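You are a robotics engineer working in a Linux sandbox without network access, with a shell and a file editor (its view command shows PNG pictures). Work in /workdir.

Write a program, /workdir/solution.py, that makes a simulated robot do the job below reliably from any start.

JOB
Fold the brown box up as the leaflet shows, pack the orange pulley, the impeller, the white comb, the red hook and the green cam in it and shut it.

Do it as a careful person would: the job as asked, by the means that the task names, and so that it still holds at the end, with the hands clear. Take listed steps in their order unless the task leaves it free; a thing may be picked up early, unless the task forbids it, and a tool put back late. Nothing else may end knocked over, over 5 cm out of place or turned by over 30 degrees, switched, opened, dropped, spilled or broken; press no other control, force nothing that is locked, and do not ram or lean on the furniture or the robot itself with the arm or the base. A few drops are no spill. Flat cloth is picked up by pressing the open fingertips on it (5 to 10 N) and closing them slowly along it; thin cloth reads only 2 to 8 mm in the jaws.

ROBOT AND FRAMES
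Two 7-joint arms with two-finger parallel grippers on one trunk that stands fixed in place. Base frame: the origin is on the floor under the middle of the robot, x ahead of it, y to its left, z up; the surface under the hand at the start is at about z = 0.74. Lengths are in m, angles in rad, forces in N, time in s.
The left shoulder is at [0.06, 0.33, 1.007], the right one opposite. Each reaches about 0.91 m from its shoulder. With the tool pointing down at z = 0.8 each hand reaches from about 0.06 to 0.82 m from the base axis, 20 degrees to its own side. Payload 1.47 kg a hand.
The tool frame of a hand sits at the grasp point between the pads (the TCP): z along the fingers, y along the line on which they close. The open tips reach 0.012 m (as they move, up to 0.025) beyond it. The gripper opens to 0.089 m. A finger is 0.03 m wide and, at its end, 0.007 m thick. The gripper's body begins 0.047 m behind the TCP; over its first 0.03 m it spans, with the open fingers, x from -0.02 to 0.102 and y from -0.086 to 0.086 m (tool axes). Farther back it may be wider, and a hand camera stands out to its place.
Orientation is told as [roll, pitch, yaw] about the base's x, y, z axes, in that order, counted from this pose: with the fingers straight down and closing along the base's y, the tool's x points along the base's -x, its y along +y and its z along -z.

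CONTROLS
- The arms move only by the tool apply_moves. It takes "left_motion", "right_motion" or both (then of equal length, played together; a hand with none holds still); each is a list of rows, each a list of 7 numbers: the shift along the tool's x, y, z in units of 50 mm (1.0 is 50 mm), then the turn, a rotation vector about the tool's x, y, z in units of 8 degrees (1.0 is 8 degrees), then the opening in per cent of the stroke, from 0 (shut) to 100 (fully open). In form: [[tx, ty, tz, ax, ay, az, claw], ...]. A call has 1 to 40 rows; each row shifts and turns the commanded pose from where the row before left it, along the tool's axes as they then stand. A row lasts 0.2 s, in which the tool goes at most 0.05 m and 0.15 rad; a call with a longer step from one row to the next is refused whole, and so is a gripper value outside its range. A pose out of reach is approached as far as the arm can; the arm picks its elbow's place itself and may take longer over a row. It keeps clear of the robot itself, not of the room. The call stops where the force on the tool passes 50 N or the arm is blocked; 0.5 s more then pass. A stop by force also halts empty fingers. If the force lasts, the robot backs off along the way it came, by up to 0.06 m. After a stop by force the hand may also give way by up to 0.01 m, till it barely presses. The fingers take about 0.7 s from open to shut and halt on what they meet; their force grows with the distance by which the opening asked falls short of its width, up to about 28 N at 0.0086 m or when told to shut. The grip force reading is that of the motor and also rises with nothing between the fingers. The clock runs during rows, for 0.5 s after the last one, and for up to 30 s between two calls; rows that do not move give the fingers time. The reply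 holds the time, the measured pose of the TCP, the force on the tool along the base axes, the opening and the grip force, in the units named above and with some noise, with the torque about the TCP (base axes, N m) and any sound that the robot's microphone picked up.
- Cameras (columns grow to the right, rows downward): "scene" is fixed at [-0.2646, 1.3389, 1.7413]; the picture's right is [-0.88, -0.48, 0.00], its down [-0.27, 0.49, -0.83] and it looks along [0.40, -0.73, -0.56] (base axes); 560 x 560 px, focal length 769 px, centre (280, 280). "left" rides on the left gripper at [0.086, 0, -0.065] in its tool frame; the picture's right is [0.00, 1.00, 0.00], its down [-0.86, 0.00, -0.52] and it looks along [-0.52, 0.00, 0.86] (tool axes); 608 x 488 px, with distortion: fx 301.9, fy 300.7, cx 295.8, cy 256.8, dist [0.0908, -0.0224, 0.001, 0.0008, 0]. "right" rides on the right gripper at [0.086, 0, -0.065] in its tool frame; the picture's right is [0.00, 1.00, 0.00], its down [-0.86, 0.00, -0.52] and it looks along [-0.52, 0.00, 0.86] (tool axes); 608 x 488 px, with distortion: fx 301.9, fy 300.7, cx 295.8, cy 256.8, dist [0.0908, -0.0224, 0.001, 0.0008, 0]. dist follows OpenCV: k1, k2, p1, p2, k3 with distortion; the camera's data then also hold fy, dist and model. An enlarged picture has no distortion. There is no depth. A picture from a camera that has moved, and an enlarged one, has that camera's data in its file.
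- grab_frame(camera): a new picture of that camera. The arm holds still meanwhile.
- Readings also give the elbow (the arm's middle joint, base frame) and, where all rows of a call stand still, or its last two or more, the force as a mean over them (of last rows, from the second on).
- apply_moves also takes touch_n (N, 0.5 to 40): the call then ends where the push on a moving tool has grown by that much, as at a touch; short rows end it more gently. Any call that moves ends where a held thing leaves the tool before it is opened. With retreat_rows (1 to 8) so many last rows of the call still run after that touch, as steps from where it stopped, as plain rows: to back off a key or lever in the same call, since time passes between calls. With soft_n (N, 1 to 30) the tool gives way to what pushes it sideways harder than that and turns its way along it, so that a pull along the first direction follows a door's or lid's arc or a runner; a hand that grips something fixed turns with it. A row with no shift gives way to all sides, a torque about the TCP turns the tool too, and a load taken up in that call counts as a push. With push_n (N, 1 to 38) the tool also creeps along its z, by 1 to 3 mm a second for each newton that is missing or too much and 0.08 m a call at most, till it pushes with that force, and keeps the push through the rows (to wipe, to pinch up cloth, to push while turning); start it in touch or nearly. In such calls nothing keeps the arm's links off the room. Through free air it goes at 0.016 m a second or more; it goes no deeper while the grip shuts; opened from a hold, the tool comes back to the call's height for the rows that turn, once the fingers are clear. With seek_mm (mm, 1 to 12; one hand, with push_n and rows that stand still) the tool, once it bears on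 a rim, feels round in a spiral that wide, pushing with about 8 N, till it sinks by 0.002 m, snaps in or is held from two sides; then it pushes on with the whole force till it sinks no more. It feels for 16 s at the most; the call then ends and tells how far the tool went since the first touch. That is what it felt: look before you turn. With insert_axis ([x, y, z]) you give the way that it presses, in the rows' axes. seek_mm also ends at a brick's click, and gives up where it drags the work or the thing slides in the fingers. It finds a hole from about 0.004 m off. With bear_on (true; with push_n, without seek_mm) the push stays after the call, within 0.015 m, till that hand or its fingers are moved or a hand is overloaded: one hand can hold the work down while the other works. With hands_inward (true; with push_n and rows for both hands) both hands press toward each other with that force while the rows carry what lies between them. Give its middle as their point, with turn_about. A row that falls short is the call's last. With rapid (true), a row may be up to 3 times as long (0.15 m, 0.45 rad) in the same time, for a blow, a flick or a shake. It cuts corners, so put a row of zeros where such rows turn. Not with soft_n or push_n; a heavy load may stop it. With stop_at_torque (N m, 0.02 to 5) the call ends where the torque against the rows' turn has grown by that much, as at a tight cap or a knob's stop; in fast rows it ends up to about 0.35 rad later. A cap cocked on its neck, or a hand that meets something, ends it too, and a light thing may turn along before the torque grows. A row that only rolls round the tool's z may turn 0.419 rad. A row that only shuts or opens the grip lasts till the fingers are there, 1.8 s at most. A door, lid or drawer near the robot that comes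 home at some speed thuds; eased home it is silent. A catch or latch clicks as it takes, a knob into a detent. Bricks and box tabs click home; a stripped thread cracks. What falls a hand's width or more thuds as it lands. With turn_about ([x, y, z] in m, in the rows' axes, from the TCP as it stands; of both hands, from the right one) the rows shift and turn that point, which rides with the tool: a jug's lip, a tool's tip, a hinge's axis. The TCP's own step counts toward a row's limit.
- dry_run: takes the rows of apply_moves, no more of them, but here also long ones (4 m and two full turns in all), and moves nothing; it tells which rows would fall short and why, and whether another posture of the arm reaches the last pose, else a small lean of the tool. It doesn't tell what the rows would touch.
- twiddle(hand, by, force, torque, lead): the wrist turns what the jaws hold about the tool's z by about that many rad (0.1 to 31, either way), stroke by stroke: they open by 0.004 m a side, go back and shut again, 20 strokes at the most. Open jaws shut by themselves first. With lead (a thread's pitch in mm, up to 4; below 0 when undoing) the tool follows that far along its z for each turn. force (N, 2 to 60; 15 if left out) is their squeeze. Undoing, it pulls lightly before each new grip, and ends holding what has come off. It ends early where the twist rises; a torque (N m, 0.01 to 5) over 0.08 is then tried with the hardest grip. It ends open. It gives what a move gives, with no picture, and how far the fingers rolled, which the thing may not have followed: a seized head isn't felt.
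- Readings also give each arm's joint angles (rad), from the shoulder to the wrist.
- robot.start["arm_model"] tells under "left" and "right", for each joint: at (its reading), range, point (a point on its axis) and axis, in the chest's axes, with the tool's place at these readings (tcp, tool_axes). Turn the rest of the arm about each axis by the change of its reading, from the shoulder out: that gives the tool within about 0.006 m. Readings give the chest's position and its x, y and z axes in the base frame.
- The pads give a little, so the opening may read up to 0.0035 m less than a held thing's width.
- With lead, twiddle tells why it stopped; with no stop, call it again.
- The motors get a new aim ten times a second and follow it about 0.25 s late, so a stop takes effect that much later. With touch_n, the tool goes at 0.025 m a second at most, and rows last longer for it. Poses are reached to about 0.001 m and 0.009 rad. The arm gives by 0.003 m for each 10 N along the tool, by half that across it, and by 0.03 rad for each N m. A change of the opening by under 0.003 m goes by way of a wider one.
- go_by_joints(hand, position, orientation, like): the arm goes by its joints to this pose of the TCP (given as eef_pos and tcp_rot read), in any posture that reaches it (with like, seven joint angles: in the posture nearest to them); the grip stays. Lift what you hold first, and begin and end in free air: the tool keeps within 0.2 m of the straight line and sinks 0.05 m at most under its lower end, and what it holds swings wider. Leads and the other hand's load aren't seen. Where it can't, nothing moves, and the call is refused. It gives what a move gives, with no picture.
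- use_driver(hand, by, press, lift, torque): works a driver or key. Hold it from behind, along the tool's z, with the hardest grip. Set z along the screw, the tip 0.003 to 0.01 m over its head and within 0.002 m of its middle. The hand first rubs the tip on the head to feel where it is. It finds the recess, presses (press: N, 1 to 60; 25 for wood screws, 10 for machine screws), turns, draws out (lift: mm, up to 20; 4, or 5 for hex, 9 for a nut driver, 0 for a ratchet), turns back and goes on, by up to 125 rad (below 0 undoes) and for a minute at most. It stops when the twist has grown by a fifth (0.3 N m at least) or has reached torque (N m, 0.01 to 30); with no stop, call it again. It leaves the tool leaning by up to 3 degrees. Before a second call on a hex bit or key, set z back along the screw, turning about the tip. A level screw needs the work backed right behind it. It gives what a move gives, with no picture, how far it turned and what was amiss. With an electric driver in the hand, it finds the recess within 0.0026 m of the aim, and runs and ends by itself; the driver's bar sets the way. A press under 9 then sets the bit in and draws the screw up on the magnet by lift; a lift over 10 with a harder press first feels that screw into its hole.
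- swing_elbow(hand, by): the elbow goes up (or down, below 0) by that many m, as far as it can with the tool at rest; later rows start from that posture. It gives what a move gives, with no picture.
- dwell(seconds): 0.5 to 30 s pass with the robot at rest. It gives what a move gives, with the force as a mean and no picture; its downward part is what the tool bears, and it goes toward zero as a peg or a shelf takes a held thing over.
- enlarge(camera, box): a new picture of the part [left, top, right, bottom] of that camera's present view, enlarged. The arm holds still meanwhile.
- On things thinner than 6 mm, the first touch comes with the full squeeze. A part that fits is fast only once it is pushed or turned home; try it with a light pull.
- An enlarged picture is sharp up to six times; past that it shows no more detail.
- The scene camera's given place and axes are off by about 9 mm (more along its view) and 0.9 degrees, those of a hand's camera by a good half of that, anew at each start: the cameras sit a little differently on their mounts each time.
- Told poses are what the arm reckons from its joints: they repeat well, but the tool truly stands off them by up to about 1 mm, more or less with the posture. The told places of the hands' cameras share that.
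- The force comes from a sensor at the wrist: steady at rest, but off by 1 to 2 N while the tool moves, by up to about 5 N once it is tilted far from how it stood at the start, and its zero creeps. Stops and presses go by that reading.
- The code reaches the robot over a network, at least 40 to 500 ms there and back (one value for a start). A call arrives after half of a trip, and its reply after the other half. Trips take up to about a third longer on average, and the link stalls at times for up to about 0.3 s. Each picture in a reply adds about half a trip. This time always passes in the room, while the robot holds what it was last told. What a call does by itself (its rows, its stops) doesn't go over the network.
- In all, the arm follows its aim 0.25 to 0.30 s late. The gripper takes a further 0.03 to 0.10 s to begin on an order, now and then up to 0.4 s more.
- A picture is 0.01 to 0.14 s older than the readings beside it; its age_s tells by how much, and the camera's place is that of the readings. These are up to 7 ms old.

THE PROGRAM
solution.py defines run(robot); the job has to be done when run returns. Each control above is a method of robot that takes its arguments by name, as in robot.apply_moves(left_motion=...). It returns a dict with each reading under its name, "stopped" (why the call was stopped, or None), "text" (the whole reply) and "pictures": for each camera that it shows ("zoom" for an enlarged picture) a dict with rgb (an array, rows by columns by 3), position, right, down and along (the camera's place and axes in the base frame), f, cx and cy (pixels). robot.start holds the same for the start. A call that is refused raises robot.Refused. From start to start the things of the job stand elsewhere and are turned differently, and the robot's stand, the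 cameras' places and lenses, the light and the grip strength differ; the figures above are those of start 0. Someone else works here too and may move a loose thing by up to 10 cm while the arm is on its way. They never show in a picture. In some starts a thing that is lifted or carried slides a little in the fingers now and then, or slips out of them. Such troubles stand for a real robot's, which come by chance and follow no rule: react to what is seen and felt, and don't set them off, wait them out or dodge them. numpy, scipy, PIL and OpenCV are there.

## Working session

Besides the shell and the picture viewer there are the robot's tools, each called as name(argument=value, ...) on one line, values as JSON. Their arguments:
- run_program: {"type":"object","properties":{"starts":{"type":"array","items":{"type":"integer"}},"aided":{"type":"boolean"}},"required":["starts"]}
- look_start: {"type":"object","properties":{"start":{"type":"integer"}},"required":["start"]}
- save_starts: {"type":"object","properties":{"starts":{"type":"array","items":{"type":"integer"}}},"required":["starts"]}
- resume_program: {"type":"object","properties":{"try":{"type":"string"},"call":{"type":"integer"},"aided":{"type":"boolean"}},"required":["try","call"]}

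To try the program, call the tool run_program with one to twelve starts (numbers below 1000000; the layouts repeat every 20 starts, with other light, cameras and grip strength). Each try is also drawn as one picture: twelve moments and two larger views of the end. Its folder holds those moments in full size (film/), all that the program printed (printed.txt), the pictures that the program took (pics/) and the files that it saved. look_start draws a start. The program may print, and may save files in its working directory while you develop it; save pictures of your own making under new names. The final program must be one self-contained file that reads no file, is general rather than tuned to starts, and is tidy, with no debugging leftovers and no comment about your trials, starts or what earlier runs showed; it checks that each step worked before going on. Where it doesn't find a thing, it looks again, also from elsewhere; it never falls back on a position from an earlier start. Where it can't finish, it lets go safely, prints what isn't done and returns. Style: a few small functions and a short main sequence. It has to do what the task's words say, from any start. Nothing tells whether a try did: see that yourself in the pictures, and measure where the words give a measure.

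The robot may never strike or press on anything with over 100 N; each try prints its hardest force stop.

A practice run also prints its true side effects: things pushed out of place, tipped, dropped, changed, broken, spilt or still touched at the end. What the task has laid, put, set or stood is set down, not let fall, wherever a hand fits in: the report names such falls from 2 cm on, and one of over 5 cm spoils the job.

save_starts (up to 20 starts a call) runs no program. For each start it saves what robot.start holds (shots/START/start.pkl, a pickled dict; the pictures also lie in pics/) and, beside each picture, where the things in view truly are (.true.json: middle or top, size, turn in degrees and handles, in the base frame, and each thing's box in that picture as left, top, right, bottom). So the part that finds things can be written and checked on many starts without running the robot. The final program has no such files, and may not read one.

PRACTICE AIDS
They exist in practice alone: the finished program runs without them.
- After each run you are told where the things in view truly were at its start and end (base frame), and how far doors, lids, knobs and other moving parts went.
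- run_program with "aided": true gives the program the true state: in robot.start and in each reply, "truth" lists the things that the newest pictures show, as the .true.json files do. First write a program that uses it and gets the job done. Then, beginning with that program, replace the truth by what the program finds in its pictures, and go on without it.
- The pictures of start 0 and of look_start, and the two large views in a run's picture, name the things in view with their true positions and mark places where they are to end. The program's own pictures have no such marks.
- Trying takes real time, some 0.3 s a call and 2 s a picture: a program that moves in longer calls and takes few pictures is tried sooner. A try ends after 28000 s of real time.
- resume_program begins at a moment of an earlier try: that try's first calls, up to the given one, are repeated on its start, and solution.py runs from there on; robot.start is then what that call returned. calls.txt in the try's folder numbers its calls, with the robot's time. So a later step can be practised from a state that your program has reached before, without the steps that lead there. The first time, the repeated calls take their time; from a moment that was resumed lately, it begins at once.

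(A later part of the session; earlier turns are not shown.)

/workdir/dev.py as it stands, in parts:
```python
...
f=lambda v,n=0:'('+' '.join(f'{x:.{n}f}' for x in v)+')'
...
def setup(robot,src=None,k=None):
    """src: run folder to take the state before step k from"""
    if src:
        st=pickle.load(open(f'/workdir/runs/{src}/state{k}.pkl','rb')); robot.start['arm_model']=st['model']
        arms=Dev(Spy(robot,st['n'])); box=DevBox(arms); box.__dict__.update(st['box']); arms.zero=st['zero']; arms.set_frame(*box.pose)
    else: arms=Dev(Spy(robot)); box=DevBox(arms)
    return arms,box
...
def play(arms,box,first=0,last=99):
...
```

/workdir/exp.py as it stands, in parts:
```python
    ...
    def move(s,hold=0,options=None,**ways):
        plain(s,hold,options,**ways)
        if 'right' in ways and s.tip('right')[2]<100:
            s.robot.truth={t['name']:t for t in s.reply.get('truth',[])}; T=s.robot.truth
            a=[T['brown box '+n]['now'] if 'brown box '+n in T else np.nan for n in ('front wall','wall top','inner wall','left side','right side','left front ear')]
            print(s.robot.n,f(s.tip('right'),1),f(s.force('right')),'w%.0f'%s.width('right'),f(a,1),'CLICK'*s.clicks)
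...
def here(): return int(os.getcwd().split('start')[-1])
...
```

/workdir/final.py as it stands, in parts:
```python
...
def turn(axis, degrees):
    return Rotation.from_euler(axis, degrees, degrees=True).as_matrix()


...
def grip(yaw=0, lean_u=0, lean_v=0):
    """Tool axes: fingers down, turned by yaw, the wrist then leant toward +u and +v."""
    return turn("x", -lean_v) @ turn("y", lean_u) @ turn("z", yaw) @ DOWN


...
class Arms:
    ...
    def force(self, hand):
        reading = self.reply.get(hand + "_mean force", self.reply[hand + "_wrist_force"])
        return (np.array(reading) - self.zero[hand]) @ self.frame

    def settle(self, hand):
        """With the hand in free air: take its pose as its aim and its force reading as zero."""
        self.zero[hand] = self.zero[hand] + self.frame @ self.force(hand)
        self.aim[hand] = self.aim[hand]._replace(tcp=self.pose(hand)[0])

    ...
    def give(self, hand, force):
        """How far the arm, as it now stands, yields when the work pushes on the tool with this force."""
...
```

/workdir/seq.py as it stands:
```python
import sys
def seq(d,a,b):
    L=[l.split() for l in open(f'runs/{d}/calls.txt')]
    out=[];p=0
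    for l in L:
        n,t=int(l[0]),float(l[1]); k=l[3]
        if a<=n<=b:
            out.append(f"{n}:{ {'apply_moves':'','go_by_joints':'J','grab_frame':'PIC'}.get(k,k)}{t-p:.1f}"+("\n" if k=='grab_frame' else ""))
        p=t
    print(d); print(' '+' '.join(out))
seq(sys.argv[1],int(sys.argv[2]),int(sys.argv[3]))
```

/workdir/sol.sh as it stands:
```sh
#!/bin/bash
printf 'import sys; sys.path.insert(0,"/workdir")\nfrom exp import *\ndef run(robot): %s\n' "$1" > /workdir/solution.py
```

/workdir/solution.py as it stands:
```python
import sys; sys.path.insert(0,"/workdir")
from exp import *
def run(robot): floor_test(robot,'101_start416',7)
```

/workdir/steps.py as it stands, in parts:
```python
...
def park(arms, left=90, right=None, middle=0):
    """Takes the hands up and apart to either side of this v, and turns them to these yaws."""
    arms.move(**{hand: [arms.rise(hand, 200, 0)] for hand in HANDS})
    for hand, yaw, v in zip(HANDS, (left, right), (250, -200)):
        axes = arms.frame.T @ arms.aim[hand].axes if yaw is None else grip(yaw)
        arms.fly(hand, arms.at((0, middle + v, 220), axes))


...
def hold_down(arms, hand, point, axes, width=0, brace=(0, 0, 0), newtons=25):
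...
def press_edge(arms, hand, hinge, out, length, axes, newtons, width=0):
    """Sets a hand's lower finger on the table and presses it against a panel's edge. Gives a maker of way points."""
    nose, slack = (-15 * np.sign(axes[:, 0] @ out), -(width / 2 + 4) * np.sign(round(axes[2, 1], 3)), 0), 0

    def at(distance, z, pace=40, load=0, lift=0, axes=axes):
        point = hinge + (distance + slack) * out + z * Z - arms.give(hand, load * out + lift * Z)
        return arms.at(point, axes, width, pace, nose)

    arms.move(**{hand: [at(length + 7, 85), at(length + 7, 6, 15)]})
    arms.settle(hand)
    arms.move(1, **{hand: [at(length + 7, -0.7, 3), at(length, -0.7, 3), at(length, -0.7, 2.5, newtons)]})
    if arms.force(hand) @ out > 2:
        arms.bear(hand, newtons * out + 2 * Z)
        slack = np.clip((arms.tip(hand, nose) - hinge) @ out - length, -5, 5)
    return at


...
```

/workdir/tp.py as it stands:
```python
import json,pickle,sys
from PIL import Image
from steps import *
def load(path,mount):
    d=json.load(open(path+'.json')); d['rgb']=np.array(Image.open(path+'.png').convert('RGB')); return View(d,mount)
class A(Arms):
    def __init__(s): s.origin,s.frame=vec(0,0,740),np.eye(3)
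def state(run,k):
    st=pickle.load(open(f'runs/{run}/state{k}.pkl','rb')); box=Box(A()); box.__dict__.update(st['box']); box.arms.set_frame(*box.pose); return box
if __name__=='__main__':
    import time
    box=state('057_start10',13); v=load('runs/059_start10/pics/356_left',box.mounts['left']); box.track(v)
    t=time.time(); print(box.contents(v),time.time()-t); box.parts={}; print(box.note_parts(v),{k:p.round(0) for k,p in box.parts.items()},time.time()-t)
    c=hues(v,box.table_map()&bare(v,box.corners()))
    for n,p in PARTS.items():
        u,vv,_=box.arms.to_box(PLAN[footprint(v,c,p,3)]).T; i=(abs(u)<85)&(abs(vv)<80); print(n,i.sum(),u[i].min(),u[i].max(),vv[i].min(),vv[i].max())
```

```bash
cd /workdir && cat > segs.py <<'E'
import sys,glob
def segs(d):
    L=[l.split() for l in open(d+'/calls.txt')]; out=[[]]; p=0
    for l in L:
        n,t,k=int(l[0]),float(l[1]),l[3]; out[-1].append((n,k[:2],t-p)); p=t
        if k=='grab_frame': out.append([])
    return [s for s in out if s]
def kind(s):
    d=[t for n,k,t in s if k=='ap']; big=[i for i,t in enumerate(d) if 8.3<t<10.2 and i>0]
    J=[t for n,k,t in s if k=='go']
    if len(s)>30: return 'F'
    if not big: return '.' if len(s)<8 else 'p'
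    nx=d[big[0]+1]
    if len(big)>1 and nx>6.5 or 6.8<nx<8.2: return 'E'
    if 5.6<nx<6.8: return 'S'
    if 4.1<nx<5.6: return 'W'
    if 3.1<nx<4.1: return 'L'
    return 'B'
for d in sorted(sum([glob.glob(f'runs/{r}_start*') for r in sys.argv[1:]],[])):
    print(d[5:],''.join(kind(s) for s in segs(d)[6:]))
E
python3 segs.py 074 075 076 092 101
```

```text
074_start21 BSSEEFpBWWLp.p.p.p.p.p...p.p
074_start23 EpSSEEFpBWWLp.p.p.p.p.p.p
074_start24 ESSEEFpBWWLp.p.p.p.p.p.p
074_start25 ESSEEFpBWWLp.p.p.p.p.p..p.p
074_start31 SSSEEFpBWWLp.p.p.p.p.p..p.p.p
074_start33 ESSEEFpBWWLp.p.p.p.p.p.p
074_start35 ESSEEFpBWWLp.p.p.p.p.p.p
074_start37 LSSEEFpBWWLpp.p.p.p.p.p...p..p.p
075_start100 ESSEEFpBWWLp.p.p.p.p.p...p.p
075_start102 BSSEEFpBWWLp.p.p.p.p.p.p
075_start106 ESSEEFpBWWLp.p.p.p.p.p.p
075_start107 ESSEEFpBWWLp.p.p.p.p.p.p
075_start108 SSSEEFpBWWLp.p.p.p.p.p..p.p
075_start109 ESSEEFpBWWLp.p.p.p.p.p...p.p
075_start110 pSSEEFpBWWLp.p.p.p.p.p.p
075_start112 ESSEEFpBWWLp.p.p.p.p.p...p.p
075_start114 ESSEEFpBWWLp.p.p.p.p.p.p
075_start116 ESSEEFpBWWLp...p.p.p.p.p.p
075_start118 SSSEEFpBWWLp.p.p.pp.p.p.p
075_start119 pSSEEFpBWWLp.pp.p.p.p.p..p.p
076_start201 BSSEEFpBWWLp.p.p.p.p.p.p
076_start203 ESSEEFpBWWLp.p.p.p.p.p.p
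076_start204 ESSEEFpBWWLp.p.p.p.p.p.p
076_start205 ESSEEFpBWWLp.p.p.p.p.p.p
076_start211 SSSEEFpBWWLp.p.p.p.p.p.p
076_start213 EpSSEEFFFFFF
076_start215 ESSEEFpBWWLp.p.p.p.p.p...p.p
076_start217 LSSEEFpBWWLpp.p.p.p.p.p.p
076_start441 BSSEEFpBWWLp.p.p.p.p.p.p
076_start523 EpSSEEFpBWWLp.p.p.p.p.p.p
076_start665 ESSEEFpBWWLp.p.p.p.p.p.p
076_start777 BSSEEFpBWWLpp.p.p.p.p.p.p
092_start301 BSSEEFpBWWLp.p.p.p.p.p...p.p
092_start303 EppSSEEFpBWWLp.p.p.p.p.p.p
092_start305 ESSEEFpBWWLp.p.p.p.p.p.p
092_start308 SSSEEFpBWWLp.p.p.p.p.p.p
092_start311 SSSEEFpBWWLp.p.p.p.p.p..p.p
092_start313 EpSSEEFpppFFpBWWLp..p.p.p.p.p.p
092_start315 ESSEEFpBWWLp.p.p.p.p.p..p.p
092_start317 BSSEEFpBWWLpp.p.p.p.p.p.p
092_start320 ESSEEFpBWWLp.p.p.p.p.p.p
092_start333 ESSEEFpBWWLp.p.p.p.p.p.p
092_start353 ESSEEFpBWWLp.p.p.p.p.p.p
092_start399 pSSEEFpBWWLp.pp.p.p.p.p...p.p..
101_start402 LSSEEFpBWWLp.p.p.p.p.p.p
101_start404 ESSEEFpBWWWWLp.p.p.p.p.p..p.p
101_start406 ESSEEFpBWWLp.p.p.p.p.p.p
101_start407 ESSEEFpBWWLp.p.p.p.p.p...p.p.p
101_start409 pSSSEEFpBWWLp.p.p.p.p.p.p
101_start410 pSSEEFpBWWLp.p.p.p.p.p.p
101_start412 ESSEEFpBWWLp.p.p.p.p.p.p
101_start413 ESpSEEFpBWWLp.p.p.p.p.p.p
101_start414 ESSEEFpBWWLp.p.p.p.p.p.p
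101_start416 ESSEEFpBWWWWWWWLp.p.p.p.p.p.p
101_start418 SSSEEFpBWWLp.p.p.p.p.p.p...p.p
101_start420 ESSEEFppBWWLp.p.p.p.p.p...p.p
```

```bash
cd /workdir && cat >> exp.py <<'E'
def climb_test(robot,src,k,s,variants):
    arms,box=setup(robot,src,k); arms.joints=False
    hand, holder = HANDS[::s]; middle=227
    park(arms, 180, 0, 0.9 * middle)
    hold_down(arms, holder, middle * V - 45 * s * U, grip(90 - 90 * s, 0, -25 * s), brace=-4 * s * U)
    out=s*U; hinge=middle*V+82*s*U; length=44.5
    for skew,lean,depths in variants:
        axes=turn("z", 90 + 90 * s) @ turn("z", skew) @ grip(0, 0, lean)
        nose = (-15 * np.sign(axes[:, 0] @ out), -4 * np.sign(round(axes[2, 1], 3)), 0)
        def at(distance, z, pace=40, load=0, lift=0):
            return arms.at(hinge + distance * out + z * Z - arms.give(hand, load * out + lift * Z), axes, 0, pace, nose)
        try:
            arms.move(**{hand: [at(length + 9, 15, 15),at(length + 7, 6, 15)]}); arms.settle(hand)
            arms.move(2,**{hand:[at(length+7,-4,3)]}); floor=arms.tip(hand,nose)[2]; print('skew',skew,'lean',lean,'floor %.2f'%floor,f(arms.force(hand),1))
            for d in depths:
                z=floor+d
                arms.move(1,**{hand:[at(length+7,z,3),at(length,z,3),at(length,z,2.5,13)]}); F=arms.force(hand)
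                print('   depth',d,f(arms.tip(hand,nose),2),f(F,1),'HOLDS' if F@out>6 else 'climbed')
                arms.move(**{hand:[at(length+7,4,6)]})
        except Snag as e: print('snag',e)
E
./sol.sh "climb_test(robot,'101_start416',7,-1,[(35,-20,(-3,-1.5,0)),(35,-10,(-1.5,0,1)),(35,0,(-1.5,0,1)),(20,-15,(-1.5,0,1)),(0,-15,(-1.5,0,1,1.7))])"
```

```text
(no output)
```

resume_program(try="101_start416", call=168, aided=true)

```text
start 416: the program ran to its end; ended at 552 s after 48 calls; force stops 0; side effects: order box lid is still touched; picture: runs/105_start416/film.png
truly, at the start (base frame, m): brown box middle [0.469, 0.123, 0.741], turned 17.0 degrees; orange pulley middle [0.507, -0.147, 0.748], turned -121.0 degrees; brown box inside top [0.468, 0.124, 0.743], turned 17.0 degrees; impeller middle [0.589, -0.108, 0.748], turned -148.0 degrees; white comb middle [0.763, -0.142, 0.748], turned -146.0 degrees; red hook middle [0.693, -0.047, 0.748], turned 158.0 degrees; green cam middle [0.727, 0.042, 0.748], turned 86.0 degrees; yellow lead middle [0.474, -0.25, 0.743]; brown box back wall middle [0.437, 0.226, 0.741], turned to -0.0 degrees (shut 90.0, open 0.0); brown box inner wall middle [0.519, -0.037, 0.741], turned to -0.0 degrees (shut 90.0, open 0.0); brown box left front ear middle [0.393, -0.013, 0.741], turned to -0.0 degrees (shut 90.0, open 0.0); yellow plug middle [0.584, -0.226, 0.745], turned -90.0 degrees; brown box right back ear middle [0.545, 0.259, 0.741], turned to 0.0 degrees (shut 90.0, open 0.0); brown box wall top middle [0.51, -0.009, 0.741], turned to -0.0 degrees (shut 90.0, open 0.0); brown box left back ear middle [0.329, 0.192, 0.741], turned to 0.0 degrees (shut 90.0, open 0.0); brown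 box lid middle [0.406, 0.324, 0.741], turned to -0.0 degrees (shut 90.0, open 0.0)
truly, at the end (base frame, m): brown box middle [0.501, 0.071, 0.791], turned 0.0 degrees; brown box inside top [0.501, 0.073, 0.791], turned 0.0 degrees; white comb middle [0.763, -0.142, 0.748], turned -146.0 degrees; red hook middle [0.693, -0.047, 0.748], turned 158.0 degrees; green cam middle [0.727, 0.042, 0.748], turned 86.0 degrees; brown box left lid wing middle [0.397, 0.267, 0.742], turned to 1.4 degrees (shut 90.0, open 0.0); brown box lid middle [0.499, 0.265, 0.741], turned to 0.0 degrees (shut 90.0, open 0.0); brown box right lid wing middle [0.601, 0.269, 0.742], turned to 0.2 degrees (shut 90.0, open 0.0); brown box lid flap middle [0.498, 0.363, 0.741], turned to 0.2 degrees (shut 90.0, open 0.0); brown box back wall middle [0.5, 0.162, 0.741], turned to 37.5 degrees (shut 90.0, open 0.0); brown box right back ear middle [0.558, 0.151, 0.764], turned to 85.4 degrees (shut 90.0, open 0.0); brown box left back ear middle [0.442, 0.151, 0.763], turned to 84.6 degrees (shut 90.0, open 0.0); brown box left side middle [0.413, 0.086, 0.812], turned to 88.8 degrees (shut 90.0, open 0.0); brown box right side middle [0.587, 0.088, 0.812], turned to 88.8 degrees (shut 90.0, open 0.0); brown box wall top middle [0.501, 0.041, 0.882], turned to 82.2 degrees (shut 90.0, open 0.0); brown box inner wall middle [0.501, 0.028, 0.859], turned to 97.0 degrees (shut 90.0, open 0.0)
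truly, parts that move: brown box back wall turns from 90 (shut) to 0 (open) degrees: -0 at the start, -0 to 37.6 on the way, 37.5 at the end; brown box inner wall turns from 90 (shut) to 0 (open) degrees: -0 at the start, -0 to 97 on the way, 97 at the end; brown box left front ear turns from 90 (shut) to 0 (open) degrees: -0 at the start, -0 to -0 on the way, -0 at the end; brown box right back ear turns from 90 (shut) to 0 (open) degrees: 0 at the start, 0 to 85.5 on the way, 85.4 at the end; brown box wall top turns from 90 (shut) to 0 (open) degrees: -0 at the start, -0 to 82.2 on the way, 82.2 at the end; brown box left back ear turns from 90 (shut) to 0 (open) degrees: 0 at the start, 0 to 84.6 on the way, 84.6 at the end; brown box lid turns from 90 (shut) to 0 (open) degrees: -0 at the start, -0 to -0 on the way, 0 at the end; brown box front wall turns from 90 (shut) to 0 (open) degrees: 89.5 at the start, 89.5 to 89.5 on the way, 89.5 at the end
skew 35 lean -20 floor -1.62 (-0.4 -0.6 3.0)
   depth -3 (-128.44 228.85 -2.04) (-13.4 -0.6 5.7) HOLDS
   depth -1.5 (-128.67 227.30 -1.87) (-13.0 2.6 3.1) HOLDS
   depth 0 (-113.86 222.73 1.11) (1.0 0.4 1.6) climbed
skew 35 lean -10 floor -1.99 (-0.0 -1.0 4.5)
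   depth -1.5 (-127.93 228.57 -2.20) (-13.9 -0.4 4.4) HOLDS
   depth 0 (-128.05 227.37 -2.25) (-12.4 0.9 0.9) HOLDS
   depth 1 (-113.83 223.73 0.60) (-0.1 0.6 1.8) climbed
skew 35 lean 0 floor -2.45 (0.7 0.3 1.9)
   depth -1.5 (-130.42 227.65 -2.70) (-14.9 -0.1 4.2) HOLDS
   depth 0 (-130.40 226.38 -2.36) (-15.5 -1.1 2.1) HOLDS
   depth 1 (-115.24 222.07 0.48) (0.3 -0.3 0.2) climbed
skew 20 lean -15 floor -1.90 (-0.7 -1.0 2.6)
   depth -1.5 (-127.92 227.28 -2.02) (-15.0 0.6 4.4) HOLDS
   depth 0 (-127.89 225.93 -2.27) (-14.7 -0.1 1.4) HOLDS
   depth 1 (-127.88 225.69 -1.97) (-13.5 0.8 0.0) HOLDS
skew 0 lean -15 floor -2.23 (-0.5 -1.5 3.8)
   depth -1.5 (-127.94 228.03 -2.30) (-14.7 -0.5 5.0) HOLDS
   depth 0 (-128.01 228.26 -2.38) (-13.8 1.4 1.4) HOLDS
   depth 1 (-128.01 227.42 -2.44) (-14.2 0.2 0.2) HOLDS
   depth 1.7 (-127.91 227.70 -1.45) (-13.9 0.1 0.2) HOLDS
```

```bash
cd /workdir; ./sol.sh "cases(robot)"
```

```text
(no output)
```

resume_program(try="101_start404", call=184, aided=true)

```text
start 404: the program ran to its end; ended at 562 s after 19 calls; force stops 0; side effects: none; picture: runs/106_start404/film.png
truly, at the start (base frame, m): brown box middle [0.388, 0.153, 0.741], turned -24.0 degrees; orange pulley middle [0.287, -0.236, 0.748], turned 78.0 degrees; brown box inside top [0.389, 0.155, 0.743], turned -24.0 degrees; impeller middle [0.541, -0.004, 0.748], turned -26.0 degrees; white comb middle [0.275, -0.16, 0.748], turned -78.0 degrees; red hook middle [0.582, 0.122, 0.748], turned 131.0 degrees; green cam middle [0.356, -0.126, 0.748], turned 105.0 degrees; yellow plug middle [0.434, -0.276, 0.745], turned -90.0 degrees; yellow plug middle [0.434, -0.324, 0.745], turned -90.0 degrees; brown box back wall middle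 [0.432, 0.252, 0.741], turned to -0.0 degrees (shut 90.0, open 0.0); yellow lead middle [0.324, -0.3, 0.743]; brown box right back ear middle [0.535, 0.206, 0.741], turned to 0.0 degrees (shut 90.0, open 0.0); brown box left back ear middle [0.328, 0.297, 0.741], turned to 0.0 degrees (shut 90.0, open 0.0); brown box right side middle [0.491, 0.107, 0.741], turned to -0.0 degrees (shut 90.0, open 0.0); brown box left side middle [0.285, 0.199, 0.741], turned to -0.0 degrees (shut 90.0, open 0.0); brown box lid middle [0.474, 0.346, 0.741], turned to 0.0 degrees (shut 90.0, open 0.0)
truly, at the end (base frame, m): brown box middle [0.376, 0.071, 0.791], turned 0.0 degrees; orange pulley middle [0.287, -0.236, 0.748], turned 78.0 degrees; brown box inside top [0.376, 0.073, 0.791], turned 0.0 degrees; impeller middle [0.541, -0.004, 0.748], turned -26.0 degrees; white comb middle [0.275, -0.16, 0.748], turned -78.0 degrees; red hook middle [0.582, 0.122, 0.748], turned 131.0 degrees; green cam middle [0.356, -0.126, 0.748], turned 105.0 degrees; brown box wall top middle [0.376, 0.041, 0.881], turned to 82.0 degrees (shut 90.0, open 0.0); brown box front wall middle [0.376, 0.022, 0.862], turned to 89.5 degrees (shut 90.0, open 0.0); brown box inner wall middle [0.376, 0.028, 0.859], turned to 97.1 degrees (shut 90.0, open 0.0); brown box left front ear middle [0.319, 0.025, 0.86], turned to 89.6 degrees (shut 90.0, open 0.0); brown box left side middle [0.289, 0.087, 0.812], turned to 88.8 degrees (shut 90.0, open 0.0); brown box right side middle [0.463, 0.087, 0.812], turned to 88.8 degrees (shut 90.0, open 0.0); brown box left lid wing middle [0.296, 0.269, 0.762], turned to 94.9 degrees (shut 90.0, open 0.0); brown box lid flap middle [0.376, 0.364, 0.742], turned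 to 0.2 degrees (shut 90.0, open 0.0); brown box lid middle [0.376, 0.265, 0.742], turned to -0.0 degrees (shut 90.0, open 0.0)
truly, parts that move: brown box back wall turns from 90 (shut) to 0 (open) degrees: -0 at the start, -0.8 to 90.7 on the way, 37.4 at the end; brown box right back ear turns from 90 (shut) to 0 (open) degrees: 0 at the start, -22.4 to 154.2 on the way, 85.8 at the end; brown box left back ear turns from 90 (shut) to 0 (open) degrees: 0 at the start, -25.9 to 154.7 on the way, 85.8 at the end; brown box right side turns from 90 (shut) to 0 (open) degrees: -0 at the start, -0 to 144.5 on the way, 88.8 at the end; brown box left side turns from 90 (shut) to 0 (open) degrees: -0 at the start, -0 to 145.7 on the way, 88.8 at the end; brown box lid turns from 90 (shut) to 0 (open) degrees: 0 at the start, -0.2 to 0.9 on the way, -0 at the end; brown box front wall turns from 90 (shut) to 0 (open) degrees: -0 at the start, -0 to 91 on the way, 89.5 at the end; brown box right lid wing turns from 90 (shut) to 0 (open) degrees: 0 at the start, -0.1 to 0.2 on the way, 0 at the end
#185[513.1] park:7 L(-0.5 254.1 208.6) e(0 0 0) F(-1 -0 1) R(1.3 0.1 220.1) e(0 0 0) F(-0 0 0)
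#186[515.7] fly L(-0 454 220) e(-0 -0 0) J(-28 -21 -1 135 -0 66 -29)
#187[518.5] fly R(1 5 220) e(1 0 -0) J(50 5 1 108 -0 67 -129)
#188[521.8] hold_down:113 R(-43.7 226.7 13.8) e(1 -0 -0) F(0 -0 0)
#189[524.3] hold_down:116 R(-44.6 227.1 2.9) e(-1 6 16) F(-3 0 18)
#190[525.7] bear:170 R(-44.6 227.1 2.7) e(-1 8 21) F(-4 1 24)
#191[529.2] press_edge:135 L(147.2 233.0 5.7) e(-1 0 -2) F(-1 -0 1)
#192[531.8] press_edge:137 L(138.4 232.6 2.9) e(3 1 5) F(4 -0 6)
#193[533.0] bear:170 L(135.7 232.4 3.2) e(4 1 6) F(4 0 6)
#194[534.2] bear:170 L(133.1 232.0 3.1) e(5 1 6) F(4 1 7)
#196[547.4] fold_panel:152 L(54.9 232.1 15.1) e(-0 -0 1) F(0 -0 -0)
#197[549.4] fold_panel:153 L(101.6 232.5 92.0) e(0 -0 1) F(0 -0 0)
#198[552.0] let_up:123 R(-44.5 225.9 93.4) e(-0 -1 1) F(0 -0 0)
#199[553.3] park:7 L(101.6 231.9 199.9) e(0 -1 1) F(0 -0 -0) R(-44.8 226.6 200.1) e(-1 -0 1) F(-0 0 -0)
#200[556.9] fly L(0 450 220) e(0 0 -0) J(-27 -22 -2 136 -1 66 -118)
#201[559.2] fly R(-0 1 220) e(-0 1 -0) J(64 -8 -19 130 22 42 -150)
#202[561.2] look:31 L(-0.3 254.0 209.2) e(-0 -0 0) F(-1 -0 0)
   FIT #203 1.00 [375.2  53.5  -0.3] wing+-1 | true (1 18 51) 0 37 fw90 iw97 lfe90 llw95 ls89 rfe90 rs89 wt82
False
```

resume_program(try="101_start409", call=13, aided=true)

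```text
start 409: the program ran to its end; ended at 125 s after 35 calls; force stops 0; side effects: none; picture: runs/107_start409/film.png
truly, at the start (base frame, m): brown box middle [0.364, 0.045, 0.741], turned -5.0 degrees; orange pulley middle [0.537, -0.132, 0.748], turned 78.0 degrees; brown box inside top [0.364, 0.047, 0.743], turned -5.0 degrees; impeller middle [0.509, -0.207, 0.748], turned 32.0 degrees; white comb middle [0.393, -0.231, 0.748], turned -35.0 degrees; red hook middle [0.565, -0.004, 0.748], turned -126.0 degrees; green cam middle [0.554, 0.135, 0.748], turned -127.0 degrees; yellow plug middle [0.484, -0.276, 0.745], turned -90.0 degrees; yellow lead middle [0.374, -0.3, 0.743]; yellow plug middle [0.484, -0.324, 0.745], turned -90.0 degrees; brown box inner wall middle [0.349, -0.122, 0.741], turned to -0.0 degrees (shut 90.0, open 0.0); red plug middle [0.484, -0.391, 0.745], turned -90.0 degrees; brown box wall top middle [0.352, -0.092, 0.741], turned to -0.0 degrees (shut 90.0, open 0.0); brown box right front ear middle [0.467, -0.072, 0.741], turned to -0.0 degrees (shut 90.0, open 0.0); brown box back wall middle [0.374, 0.153, 0.741], turned to -0.0 degrees (shut 90.0, open 0.0); brown box right back ear middle [0.486, 0.142, 0.741], turned to 0.0 degrees (shut 90.0, open 0.0)
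truly, at the end (base frame, m): brown box middle [0.403, 0.175, 0.741], turned 0.0 degrees; orange pulley middle [0.537, -0.132, 0.748], turned 78.0 degrees; brown box inside top [0.403, 0.176, 0.743], turned 0.0 degrees; impeller middle [0.509, -0.207, 0.748], turned 32.0 degrees; white comb middle [0.393, -0.231, 0.748], turned -35.0 degrees; red hook middle [0.565, -0.004, 0.748], turned -126.0 degrees; green cam middle [0.559, 0.137, 0.748], turned -122.0 degrees; brown box left back ear middle [0.308, 0.281, 0.767], turned to -10.3 degrees (shut 90.0, open 0.0); brown box left side middle [0.313, 0.174, 0.768], turned to 83.7 degrees (shut 90.0, open 0.0); brown box back wall middle [0.402, 0.283, 0.741], turned to -0.0 degrees (shut 90.0, open 0.0); brown box inner wall middle [0.403, 0.007, 0.742], turned to 0.2 degrees (shut 90.0, open 0.0); brown box wall top middle [0.403, 0.036, 0.742], turned to -0.2 degrees (shut 90.0, open 0.0); brown box left front ear middle [0.309, 0.067, 0.767], turned to -10.3 degrees (shut 90.0, open 0.0); brown box right back ear middle [0.515, 0.283, 0.742], turned to 0.1 degrees (shut 90.0, open 0.0); brown box front wall middle [0.403, 0.066, 0.742], turned to 0.1 degrees (shut 90.0, open 0.0); brown box right side middle [0.516, 0.175, 0.742], turned to 0.1 degrees (shut 90.0, open 0.0)
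truly, parts that move: brown box inner wall turns from 90 (shut) to 0 (open) degrees: -0 at the start, -0 to 0.8 on the way, 0.2 at the end; brown box wall top turns from 90 (shut) to 0 (open) degrees: -0 at the start, -0.6 to -0 on the way, -0.2 at the end; brown box right front ear turns from 90 (shut) to 0 (open) degrees: -0 at the start, -0 to -0 on the way, 0 at the end; brown box back wall turns from 90 (shut) to 0 (open) degrees: -0 at the start, -0.1 to 0.1 on the way, -0 at the end; brown box right back ear turns from 90 (shut) to 0 (open) degrees: 0 at the start, 0 to 0.1 on the way, 0.1 at the end; brown box lid turns from 90 (shut) to 0 (open) degrees: 0 at the start, 0 to 0 on the way, 0 at the end; brown box right lid wing turns from 90 (shut) to 0 (open) degrees: 0 at the start, 0 to 0.1 on the way, 0.1 at the end; brown box front wall turns from 90 (shut) to 0 (open) degrees: -0 at the start, -0 to 0.1 on the way, 0.1 at the end
#14[22.9] park:7 L(-1.6 406.2 280.1) e(0 0 0) F(0 0 0) R(74.8 11.6 250.4) e(0 0 0) F(0 -1 0)
#15[26.1] fly L(-0 250 220) e(-0 -0 0) J(6 -28 0 140 0 68 1)
#16[28.4] fly R(1 -200 220) e(1 0 0) J(31 -27 1 140 0 67 36)
#17[31.1] hold_down:113 L(1.6 215.7 14.0) e(1 1 0) F(0 0 0)
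#18[33.1] hold_down:116 L(-0.2 215.7 2.8) e(3 0 7) F(-1 0 16)
#19[34.4] bear:170 L(-0.3 215.7 2.6) e(5 0 9) F(-2 0 24)
#20[37.0] hold_down:113 R(-0.8 -164.7 14.3) e(-1 0 0) F(-0 -0 1)
#21[39.2] hold_down:116 R(0.2 -165.3 2.8) e(3 2 7) F(-1 -1 15)
#22[40.5] bear:170 R(0.2 -165.4 2.7) e(4 3 10) F(-0 -1 21)
#25[63.1] drag_blank:94 L(-4.5 212.9 2.8) e(0 -3 9) F(-0 -4 11) R(-0.2 -170.3 2.7) e(4 -2 10) F(-4 -12 28)
#26[65.7] drag_blank:95 L(-6.7 214.4 23.1) e(-2 -1 4) F(-0 -0 -0) R(-5.0 -169.4 12.5) e(-0 -0 -5) F(0 -0 -1)
#27[67.7] park:7 L(-7.5 214.0 200.0) e(-2 -1 4) F(-0 -0 -0) R(-4.3 -169.7 200.2) e(0 -1 -5) F(-0 -0 -0)
#28[70.5] fly L(0 249 220) e(0 -1 -0) J(-16 -21 -1 135 -1 66 -106)
#29[72.1] fly R(-0 -201 220) e(-0 -1 0) J(23 -5 15 121 11 58 32)
#30[74.1] look:31 L(-0.6 54.2 209.2) e(-1 -0 0) F(-0 -0 -0)
   FIT #31 1.00 [403.2 175.5  -0. ]  | true (-0 -1 2) 0 0 
#32[75.8] park:7 L(3.7 70.0 209.7) e(-0 1 1) F(-0 -0 -0) R(5.8 -185.0 220.2) e(0 0 0) F(0 -0 -0)
#33[78.5] fly L(-0 250 220) e(-0 0 0) J(-16 -23 0 136 -0 67 -15)
#34[82.8] fly R(0 -200 219) e(0 0 -1) J(42 -3 -1 117 -0 65 -138)
#35[86.2] hold_down:113 L(45.1 -0.4 13.8) e(0 -0 -0) F(-0 -0 -0)
#36[88.5] hold_down:116 L(44.7 -0.6 3.4) e(5 -1 10) F(-0 -2 20)
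#37[89.9] bear:170 L(44.8 -0.6 3.3) e(9 0 13) F(1 1 25)
#38[93.6] press_edge:135 R(-163.3 3.5 8.0) e(-2 -0 1) F(0 -0 -0)
#39[96.8] press_edge:137 R(-154.6 3.3 1.3) e(-11 1 -0) F(-14 1 3)
#41[112.2] fold_panel:152 R(-65.5 4.2 26.9) e(-3 3 4) F(-7 -1 8)
#42[114.2] fold_panel:153 R(-110.9 4.3 91.0) e(1 1 -0) F(-0 -0 -0)
#43[116.6] let_up:123 L(45.9 -0.1 93.8) e(-0 1 0) F(-0 -0 -0)
#44[118.2] park:7 L(46.3 -0.2 200.2) e(0 0 0) F(-0 -0 -0) R(-110.0 4.2 200.9) e(2 0 1) F(-0 0 0)
#45[121.2] fly L(0 250 220) e(0 -0 0) J(-14 -23 -1 136 -1 66 -105)
#46[123.0] fly R(0 -200 220) e(0 -0 0) J(55 -10 -19 128 11 53 -149)
#47[124.8] look:31 L(-0.6 54.0 208.0) e(-1 -0 -1) F(-0 0 -0)
   FIT #48 1.00 [403.1 175.1   0.2] side-85 ear---11 ear-+-11 | true (-0 -0 1) 0 0 lbe-10 lfe-10 ls84
True
```

resume_program(try="101_start420", call=101, aided=true)

```text
start 420: the program ran to its end; ended at 429 s after 39 calls; force stops 0; side effects: none; picture: runs/108_start420/film.png
truly, at the start (base frame, m): brown box middle [0.451, 0.135, 0.741], turned 33.0 degrees; orange pulley middle [0.684, -0.104, 0.748], turned -110.0 degrees; brown box inside top [0.45, 0.136, 0.743], turned 33.0 degrees; impeller middle [0.348, -0.099, 0.748], turned -176.0 degrees; white comb middle [0.577, -0.171, 0.748], turned 38.0 degrees; red hook middle [0.481, -0.138, 0.748], turned -45.0 degrees; green cam middle [0.654, -0.028, 0.748], turned -107.0 degrees; yellow plug middle [0.534, -0.276, 0.745], turned -90.0 degrees; yellow plug middle [0.534, -0.324, 0.745], turned -90.0 degrees; red plug middle [0.534, -0.391, 0.745], turned -90.0 degrees; brown box back wall middle [0.391, 0.225, 0.741], turned to -0.0 degrees (shut 90.0, open 0.0); brown box left side middle [0.356, 0.073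, 0.741], turned to -0.0 degrees (shut 90.0, open 0.0); brown box right side middle [0.545, 0.197, 0.741], turned to -0.0 degrees (shut 90.0, open 0.0); brown box front wall middle [0.51, 0.045, 0.741], turned to -0.0 degrees (shut 90.0, open 0.0); yellow lead middle [0.424, -0.3, 0.743]; red plug middle [0.534, -0.439, 0.745], turned -90.0 degrees
truly, at the end (base frame, m): brown box middle [0.456, 0.183, 0.741], turned 1.0 degrees; brown box inside top [0.456, 0.184, 0.743], turned 1.0 degrees; impeller middle [0.348, -0.099, 0.748], turned -176.0 degrees; white comb middle [0.577, -0.171, 0.748], turned 38.0 degrees; red hook middle [0.481, -0.138, 0.748], turned -45.0 degrees; green cam middle [0.654, -0.028, 0.748], turned -107.0 degrees; brown box left back ear middle [0.396, 0.262, 0.769], turned to 85.8 degrees (shut 90.0, open 0.0); brown box right back ear middle [0.512, 0.264, 0.769], turned to 85.9 degrees (shut 90.0, open 0.0); brown box wall top middle [0.457, 0.104, 0.795], turned to 81.3 degrees (shut 90.0, open 0.0); brown box left side middle [0.369, 0.181, 0.768], turned to 88.8 degrees (shut 90.0, open 0.0); brown box right side middle [0.543, 0.185, 0.768], turned to 88.8 degrees (shut 90.0, open 0.0); brown box back wall middle [0.453, 0.291, 0.742], turned to 0.2 degrees (shut 90.0, open 0.0); brown box inner wall middle [0.457, 0.108, 0.769], turned to 97.9 degrees (shut 90.0, open 0.0); brown box front wall middle [0.457, 0.101, 0.768], turned to 89.5 degrees (shut 90.0, open 0.0); brown box right front ear middle [0.515, 0.106, 0.769], turned to 89.6 degrees (shut 90.0, open 0.0); brown box lid middle [0.451, 0.394, 0.742], turned to -0.3 degrees (shut 90.0, open 0.0)
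truly, parts that move: brown box back wall turns from 90 (shut) to 0 (open) degrees: -0 at the start, -1 to 0.3 on the way, 0.2 at the end; brown box left side turns from 90 (shut) to 0 (open) degrees: -0 at the start, -0 to 145.6 on the way, 88.8 at the end; brown box right side turns from 90 (shut) to 0 (open) degrees: -0 at the start, -0 to 143.8 on the way, 88.8 at the end; brown box front wall turns from 90 (shut) to 0 (open) degrees: -0 at the start, -0 to 91.3 on the way, 89.5 at the end; brown box left back ear turns from 90 (shut) to 0 (open) degrees: 0 at the start, -25.7 to 152.6 on the way, 85.8 at the end; brown box right back ear turns from 90 (shut) to 0 (open) degrees: 0 at the start, -20.7 to 152.8 on the way, 85.9 at the end; brown box wall top turns from 90 (shut) to 0 (open) degrees: -0 at the start, -0.5 to 97.7 on the way, 81.3 at the end; brown box left front ear turns from 90 (shut) to 0 (open) degrees: -0 at the start, -25.7 to 154.9 on the way, 89.6 at the end
3 45.6 4.6) e(4 -0 10) F(-3 -1 20) w50.8
#107[352.8] bear:170 L(-0.8 45.7 4.1) e(6 1 12) F(-2 0 23) w51.7
#108[355.7] press_edge:135 R(-0.0 -215.8 5.8) e(0 -1 -1) F(1 -0 0) w44.0
#109[358.8] press_edge:137 R(-0.8 -208.3 0.6) e(1 -8 -1) F(0 -11 2) w44.0
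#110[360.8] raise_front:206 R(-2.1 -206.1 11.0) e(1 -6 -1) F(-0 -9 1) w44.0
#112[371.2] raise_front:209 R(0.3 -90.1 94.7) e(0 -0 1) F(-1 -1 1) w44.0
#113[373.8] raise_front:210 R(-0.0 -214.0 86.3) e(0 -1 1) F(-0 -0 0) w44.0
#114[378.2] roll_front:226 R(-0.1 -187.4 55.3) e(-0 -0 1) F(-0 -0 0) w49.1
#115[380.6] roll_front:229 R(0.9 -152.8 64.1) e(1 -1 3) F(-3 -5 8) w50.0
#116[383.1] roll_front:229 R(-0.3 -117.1 69.8) e(-0 -0 -1) F(0 -1 0) w49.1
#117[385.3] roll_front:229 R(0.3 -89.6 73.1) e(0 -1 -0) F(1 -2 -1) w49.1
#118[387.6] roll_front:229 R(0.4 -76.5 67.3) e(0 -1 1) F(-0 -2 2) w51.2
#119[389.1] roll_front:229 R(0.6 -70.2 57.5) e(1 2 3) F(1 -0 5) w44.0
#120[390.6] roll_front:229 R(0.7 -72.2 52.0) e(1 4 5) F(-1 2 7) w42.0
#121[392.3] roll_front:229 R(0.8 -83.9 48.8) e(1 5 7) F(0 3 10) w40.5
#122[394.1] roll_front:229 R(0.5 -73.2 51.1) e(0 -0 1) F(-0 -2 3) w44.4
#123[396.2] roll_front:229 R(1.0 -73.8 45.6) e(1 3 4) F(1 1 5) w39.2
#124[397.7] roll_front:229 R(1.0 -71.1 40.5) e(1 2 6) F(-2 -1 10) w30.0
#125[399.3] roll_front:229 R(1.0 -67.3 28.8) e(1 2 5) F(1 0 6) w30.4
#126[401.6] roll_front:229 R(-0.2 -65.6 12.6) e(-0 1 1) F(-0 2 2) w36.4
#127[402.9] roll_front:229 R(0.1 -70.2 9.9) e(0 0 2) F(-3 -0 6) w29.3
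#128[404.2] roll_front:229 R(0.3 -72.2 9.9) e(0 2 2) F(-1 2 4) w20.4
#129[406.2] roll_front:229 R(0.5 -75.3 10.0) e(0 2 2) F(-1 4 3) w14.0
#130[407.7] lock_front:237 R(0.4 -77.5 10.0) e(0 1 -0) F(-0 2 1) w9.2
#131[409.8] lock_front:238 R(0.3 -78.3 2.6) e(0 -0 -0) F(0 -1 2) w30.4
#132[411.4] lock_front:239 R(-0.4 -74.3 79.4) e(-0 -0 -1) F(0 -0 -0)
#133[414.5] lock_front:240 R(0.7 -72.4 56.4) e(1 1 8) F(-4 -3 13) heard: click, click
#134[415.8] lock_front:241 R(0.4 -74.2 80.0) e(0 -0 -0) F(0 -0 0)
#135[418.1] let_up:123 L(-0.3 47.5 94.3) e(-0 1 0) F(0 0 -0) w57.5
#136[419.9] park:7 L(-1.1 47.5 196.8) e(-1 2 0) F(-0 -0 -0) R(-0.1 -74.2 199.9) e(-0 -0 -1) F(0 -0 -0)
#137[424.8] fly L(0 250 220) e(0 1 0) J(-12 -14 -3 128 -1 65 -103)
#138[426.5] fly R(-0 -200 220) e(-0 -0 0) J(39 6 -1 107 0 67 37)
#139[428.4] look:31 L(-0.4 53.4 207.8) e(-0 -1 -1) F(0 0 0)
   FIT #140 1.00 [455.1 183.    1.2] front90 rim62 inner95 side-90 ear--90 side+90 ear+-90 | true (1 0 1) 1 0 fw90 iw98 lbe86 lfe90 ls89 rbe86 rs89 wt81
True
```

```bash
cd /workdir && python3 - <<'E'
s=open('steps.py').read()
old='''    arms.move(1, **{hand: [at(length + 7, -0.7, 3), at(length, -0.7, 3), at(length, -0.7, 2.5, newtons)]})
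    if arms.force(hand) @ out > 2:
'''
new='''    arms.move(2, **{hand: [at(length + 7, -4, 3)]})
    floor = arms.give(hand, arms.force(hand))[2] - 4
    arms.move(1, **{hand: [at(length + 7, floor, 3, 0, 5), at(length, floor, 3, 0, 5), at(length, floor, 2.5, newtons, 2)]})
    if arms.force(hand) @ out > 3:
'''
assert old in s
s=s.replace(old,new)
s=s.replace('''"""Sets a hand's lower finger on the table and presses it against a panel's edge. Gives a maker of way points."""''','''"""Feels for the table with the lower finger and slides it against a panel's edge. Gives a maker of way points."""''')
open('steps.py','w').write(s)
E
cat >> exp.py <<'E'
def onward(robot,last=9):
    s=here(); k={416:7,404:8,409:1,420:5}[s]
    arms,box=setup(robot,f'101_start{s}',k); arms.joints=False; box.show=True
    print(play(arms,box,k,last))
    print(*[l for l in open('log.txt') if 'press_edge' in l or 'bear' in l],sep='')
E
./sol.sh "onward(robot)"
```

```text
(no output)
```

resume_program(try="101_start416", call=168, aided=true)

```text
start 416: the program ran to its end; ended at 638 s after 75 calls; force stops 0; side effects: none; picture: runs/109_start416/film.png
truly, at the start (base frame, m): brown box middle [0.469, 0.123, 0.741], turned 17.0 degrees; orange pulley middle [0.507, -0.147, 0.748], turned -121.0 degrees; brown box inside top [0.468, 0.124, 0.743], turned 17.0 degrees; impeller middle [0.589, -0.108, 0.748], turned -148.0 degrees; white comb middle [0.763, -0.142, 0.748], turned -146.0 degrees; red hook middle [0.693, -0.047, 0.748], turned 158.0 degrees; green cam middle [0.727, 0.042, 0.748], turned 86.0 degrees; yellow lead middle [0.474, -0.25, 0.743]; brown box back wall middle [0.437, 0.226, 0.741], turned to -0.0 degrees (shut 90.0, open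 0.0); brown box inner wall middle [0.519, -0.037, 0.741], turned to -0.0 degrees (shut 90.0, open 0.0); brown box left front ear middle [0.393, -0.013, 0.741], turned to -0.0 degrees (shut 90.0, open 0.0); yellow plug middle [0.584, -0.226, 0.745], turned -90.0 degrees; brown box right back ear middle [0.545, 0.259, 0.741], turned to 0.0 degrees (shut 90.0, open 0.0); brown box wall top middle [0.51, -0.009, 0.741], turned to -0.0 degrees (shut 90.0, open 0.0); brown box left back ear middle [0.329, 0.192, 0.741], turned to 0.0 degrees (shut 90.0, open 0.0); brown box lid middle [0.406, 0.324, 0.741], turned to -0.0 degrees (shut 90.0, open 0.0)
truly, at the end (base frame, m): brown box middle [0.5, 0.07, 0.791], turned 1.0 degrees; orange pulley middle [0.507, -0.147, 0.748], turned -121.0 degrees; brown box inside top [0.5, 0.072, 0.791], turned 1.0 degrees; impeller middle [0.589, -0.108, 0.748], turned -148.0 degrees; white comb middle [0.763, -0.142, 0.748], turned -146.0 degrees; red hook middle [0.693, -0.047, 0.748], turned 158.0 degrees; green cam middle [0.727, 0.042, 0.748], turned 86.0 degrees; brown box wall top middle [0.501, 0.04, 0.881], turned to 82.2 degrees (shut 90.0, open 0.0); brown box front wall middle [0.501, 0.021, 0.862], turned to 89.5 degrees (shut 90.0, open 0.0); brown box inner wall middle [0.501, 0.028, 0.859], turned to 97.0 degrees (shut 90.0, open 0.0); brown box left front ear middle [0.443, 0.024, 0.86], turned to 89.6 degrees (shut 90.0, open 0.0); brown box right side middle [0.587, 0.087, 0.812], turned to 88.8 degrees (shut 90.0, open 0.0); brown box left side middle [0.413, 0.085, 0.812], turned to 88.8 degrees (shut 90.0, open 0.0); brown box lid flap middle [0.497, 0.35, 0.761], turned to 65.0 degrees (shut 90.0, open 0.0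); brown box right lid wing middle [0.578, 0.269, 0.762], turned to 97.2 degrees (shut 90.0, open 0.0); brown box left lid wing middle [0.417, 0.267, 0.762], turned to 92.8 degrees (shut 90.0, open 0.0)
truly, parts that move: brown box back wall turns from 90 (shut) to 0 (open) degrees: -0 at the start, -0 to 37.6 on the way, 37.5 at the end; brown box inner wall turns from 90 (shut) to 0 (open) degrees: -0 at the start, -0 to 97 on the way, 97 at the end; brown box left front ear turns from 90 (shut) to 0 (open) degrees: -0 at the start, -0 to 89.6 on the way, 89.6 at the end; brown box right back ear turns from 90 (shut) to 0 (open) degrees: 0 at the start, 0 to 85.5 on the way, 85.4 at the end; brown box wall top turns from 90 (shut) to 0 (open) degrees: -0 at the start, -0 to 82.2 on the way, 82.2 at the end; brown box left back ear turns from 90 (shut) to 0 (open) degrees: 0 at the start, 0 to 84.6 on the way, 84.6 at the end; brown box lid turns from 90 (shut) to 0 (open) degrees: -0 at the start, -0 to 0.1 on the way, -0 at the end; brown box front wall turns from 90 (shut) to 0 (open) degrees: 89.5 at the start, 89.5 to 89.5 on the way, 89.5 at the end
   FIT #186 1.00 [501.1  53.5   0.4] wing--1 | true (-1 17 51) 1 38 fw90 iw97 lbe85 ls89 rbe86 rs89 wt82
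CHECK FAILED 7 fold the near wing #186 (-1 17 51) 1 38 fw90 iw97 lbe85 ls89 rbe86 rs89 wt82
   FIT #205 1.00 [501.5  53.4   0.5] wing-94 | true (-1 17 51) 1 38 fw90 iw97 llw93 ls89 rbe86 rs89 wt82
   FIT #224 1.00 [501.3  53.    0.5] wing+98 | true (-1 17 51) 1 37 fw90 iw97 llw93 ls89 rlw97 rs89 wt82
   FIT #243 1.00 [501.3  53.2   0.5] flap66 | true (-1 17 51) 1 37 fw90 iw97 llw93 ls89 lf65 rbe85 rlw97 rs89 wt82
True
#174[458.9] bear:170 L(45.8 227.9 3.6) e(9 1 16) F(2 0 25)
#175[462.3] press_edge:135 R(-149.5 220.7 8.4) e(-1 -1 1) F(-0 -1 0)
#176[464.2] press_edge:137 R(-147.2 222.5 -0.3) e(1 1 2) F(-0 -1 2)
#177[467.1] press_edge:139 R(-142.7 222.6 -0.4) e(-13 5 1) F(-13 -1 6)
#192[504.8] bear:170 L(45.2 226.2 3.7) e(9 1 15) F(2 0 24)
#193[508.2] press_edge:135 R(-151.1 220.3 7.5) e(-3 -1 0) F(-0 -0 0)
#194[510.1] press_edge:137 R(-147.8 222.3 -0.4) e(0 1 2) F(-0 -0 2)
#195[513.2] press_edge:139 R(-142.4 222.2 -0.0) e(-13 5 2) F(-14 1 6)
#196[514.5] bear:170 R(-142.3 222.2 0.1) e(-12 3 -1) F(-13 -1 2)
#211[552.2] bear:170 R(-45.2 227.2 0.9) e(1 9 23) F(-5 -0 25)
#212[555.7] press_edge:135 L(148.2 232.6 6.3) e(0 0 -1) F(-0 0 0)
#213[557.5] press_edge:137 L(147.9 232.5 2.1) e(-0 0 5) F(-4 -0 8)
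#214[559.8] press_edge:139 L(140.9 233.3 2.2) e(6 1 6) F(8 0 4)
#215[560.9] bear:170 L(140.8 233.5 2.6) e(7 2 7) F(10 0 4)
#230[603.4] bear:170 R(-0.1 189.6 1.0) e(6 4 22) F(-1 -5 25)
#231[606.2] press_edge:135 L(-1.0 353.5 5.5) e(-1 -1 -1) F(0 0 -0)
#232[608.1] press_edge:137 L(0.2 354.0 0.5) e(0 -0 4) F(-5 -1 10)
#233[610.5] press_edge:139 L(0.2 348.8 0.9) e(0 11 3) F(-2 15 5)
#234[611.6] bear:170 L(0.2 348.7 0.9) e(1 9 2) F(0 14 2)
```

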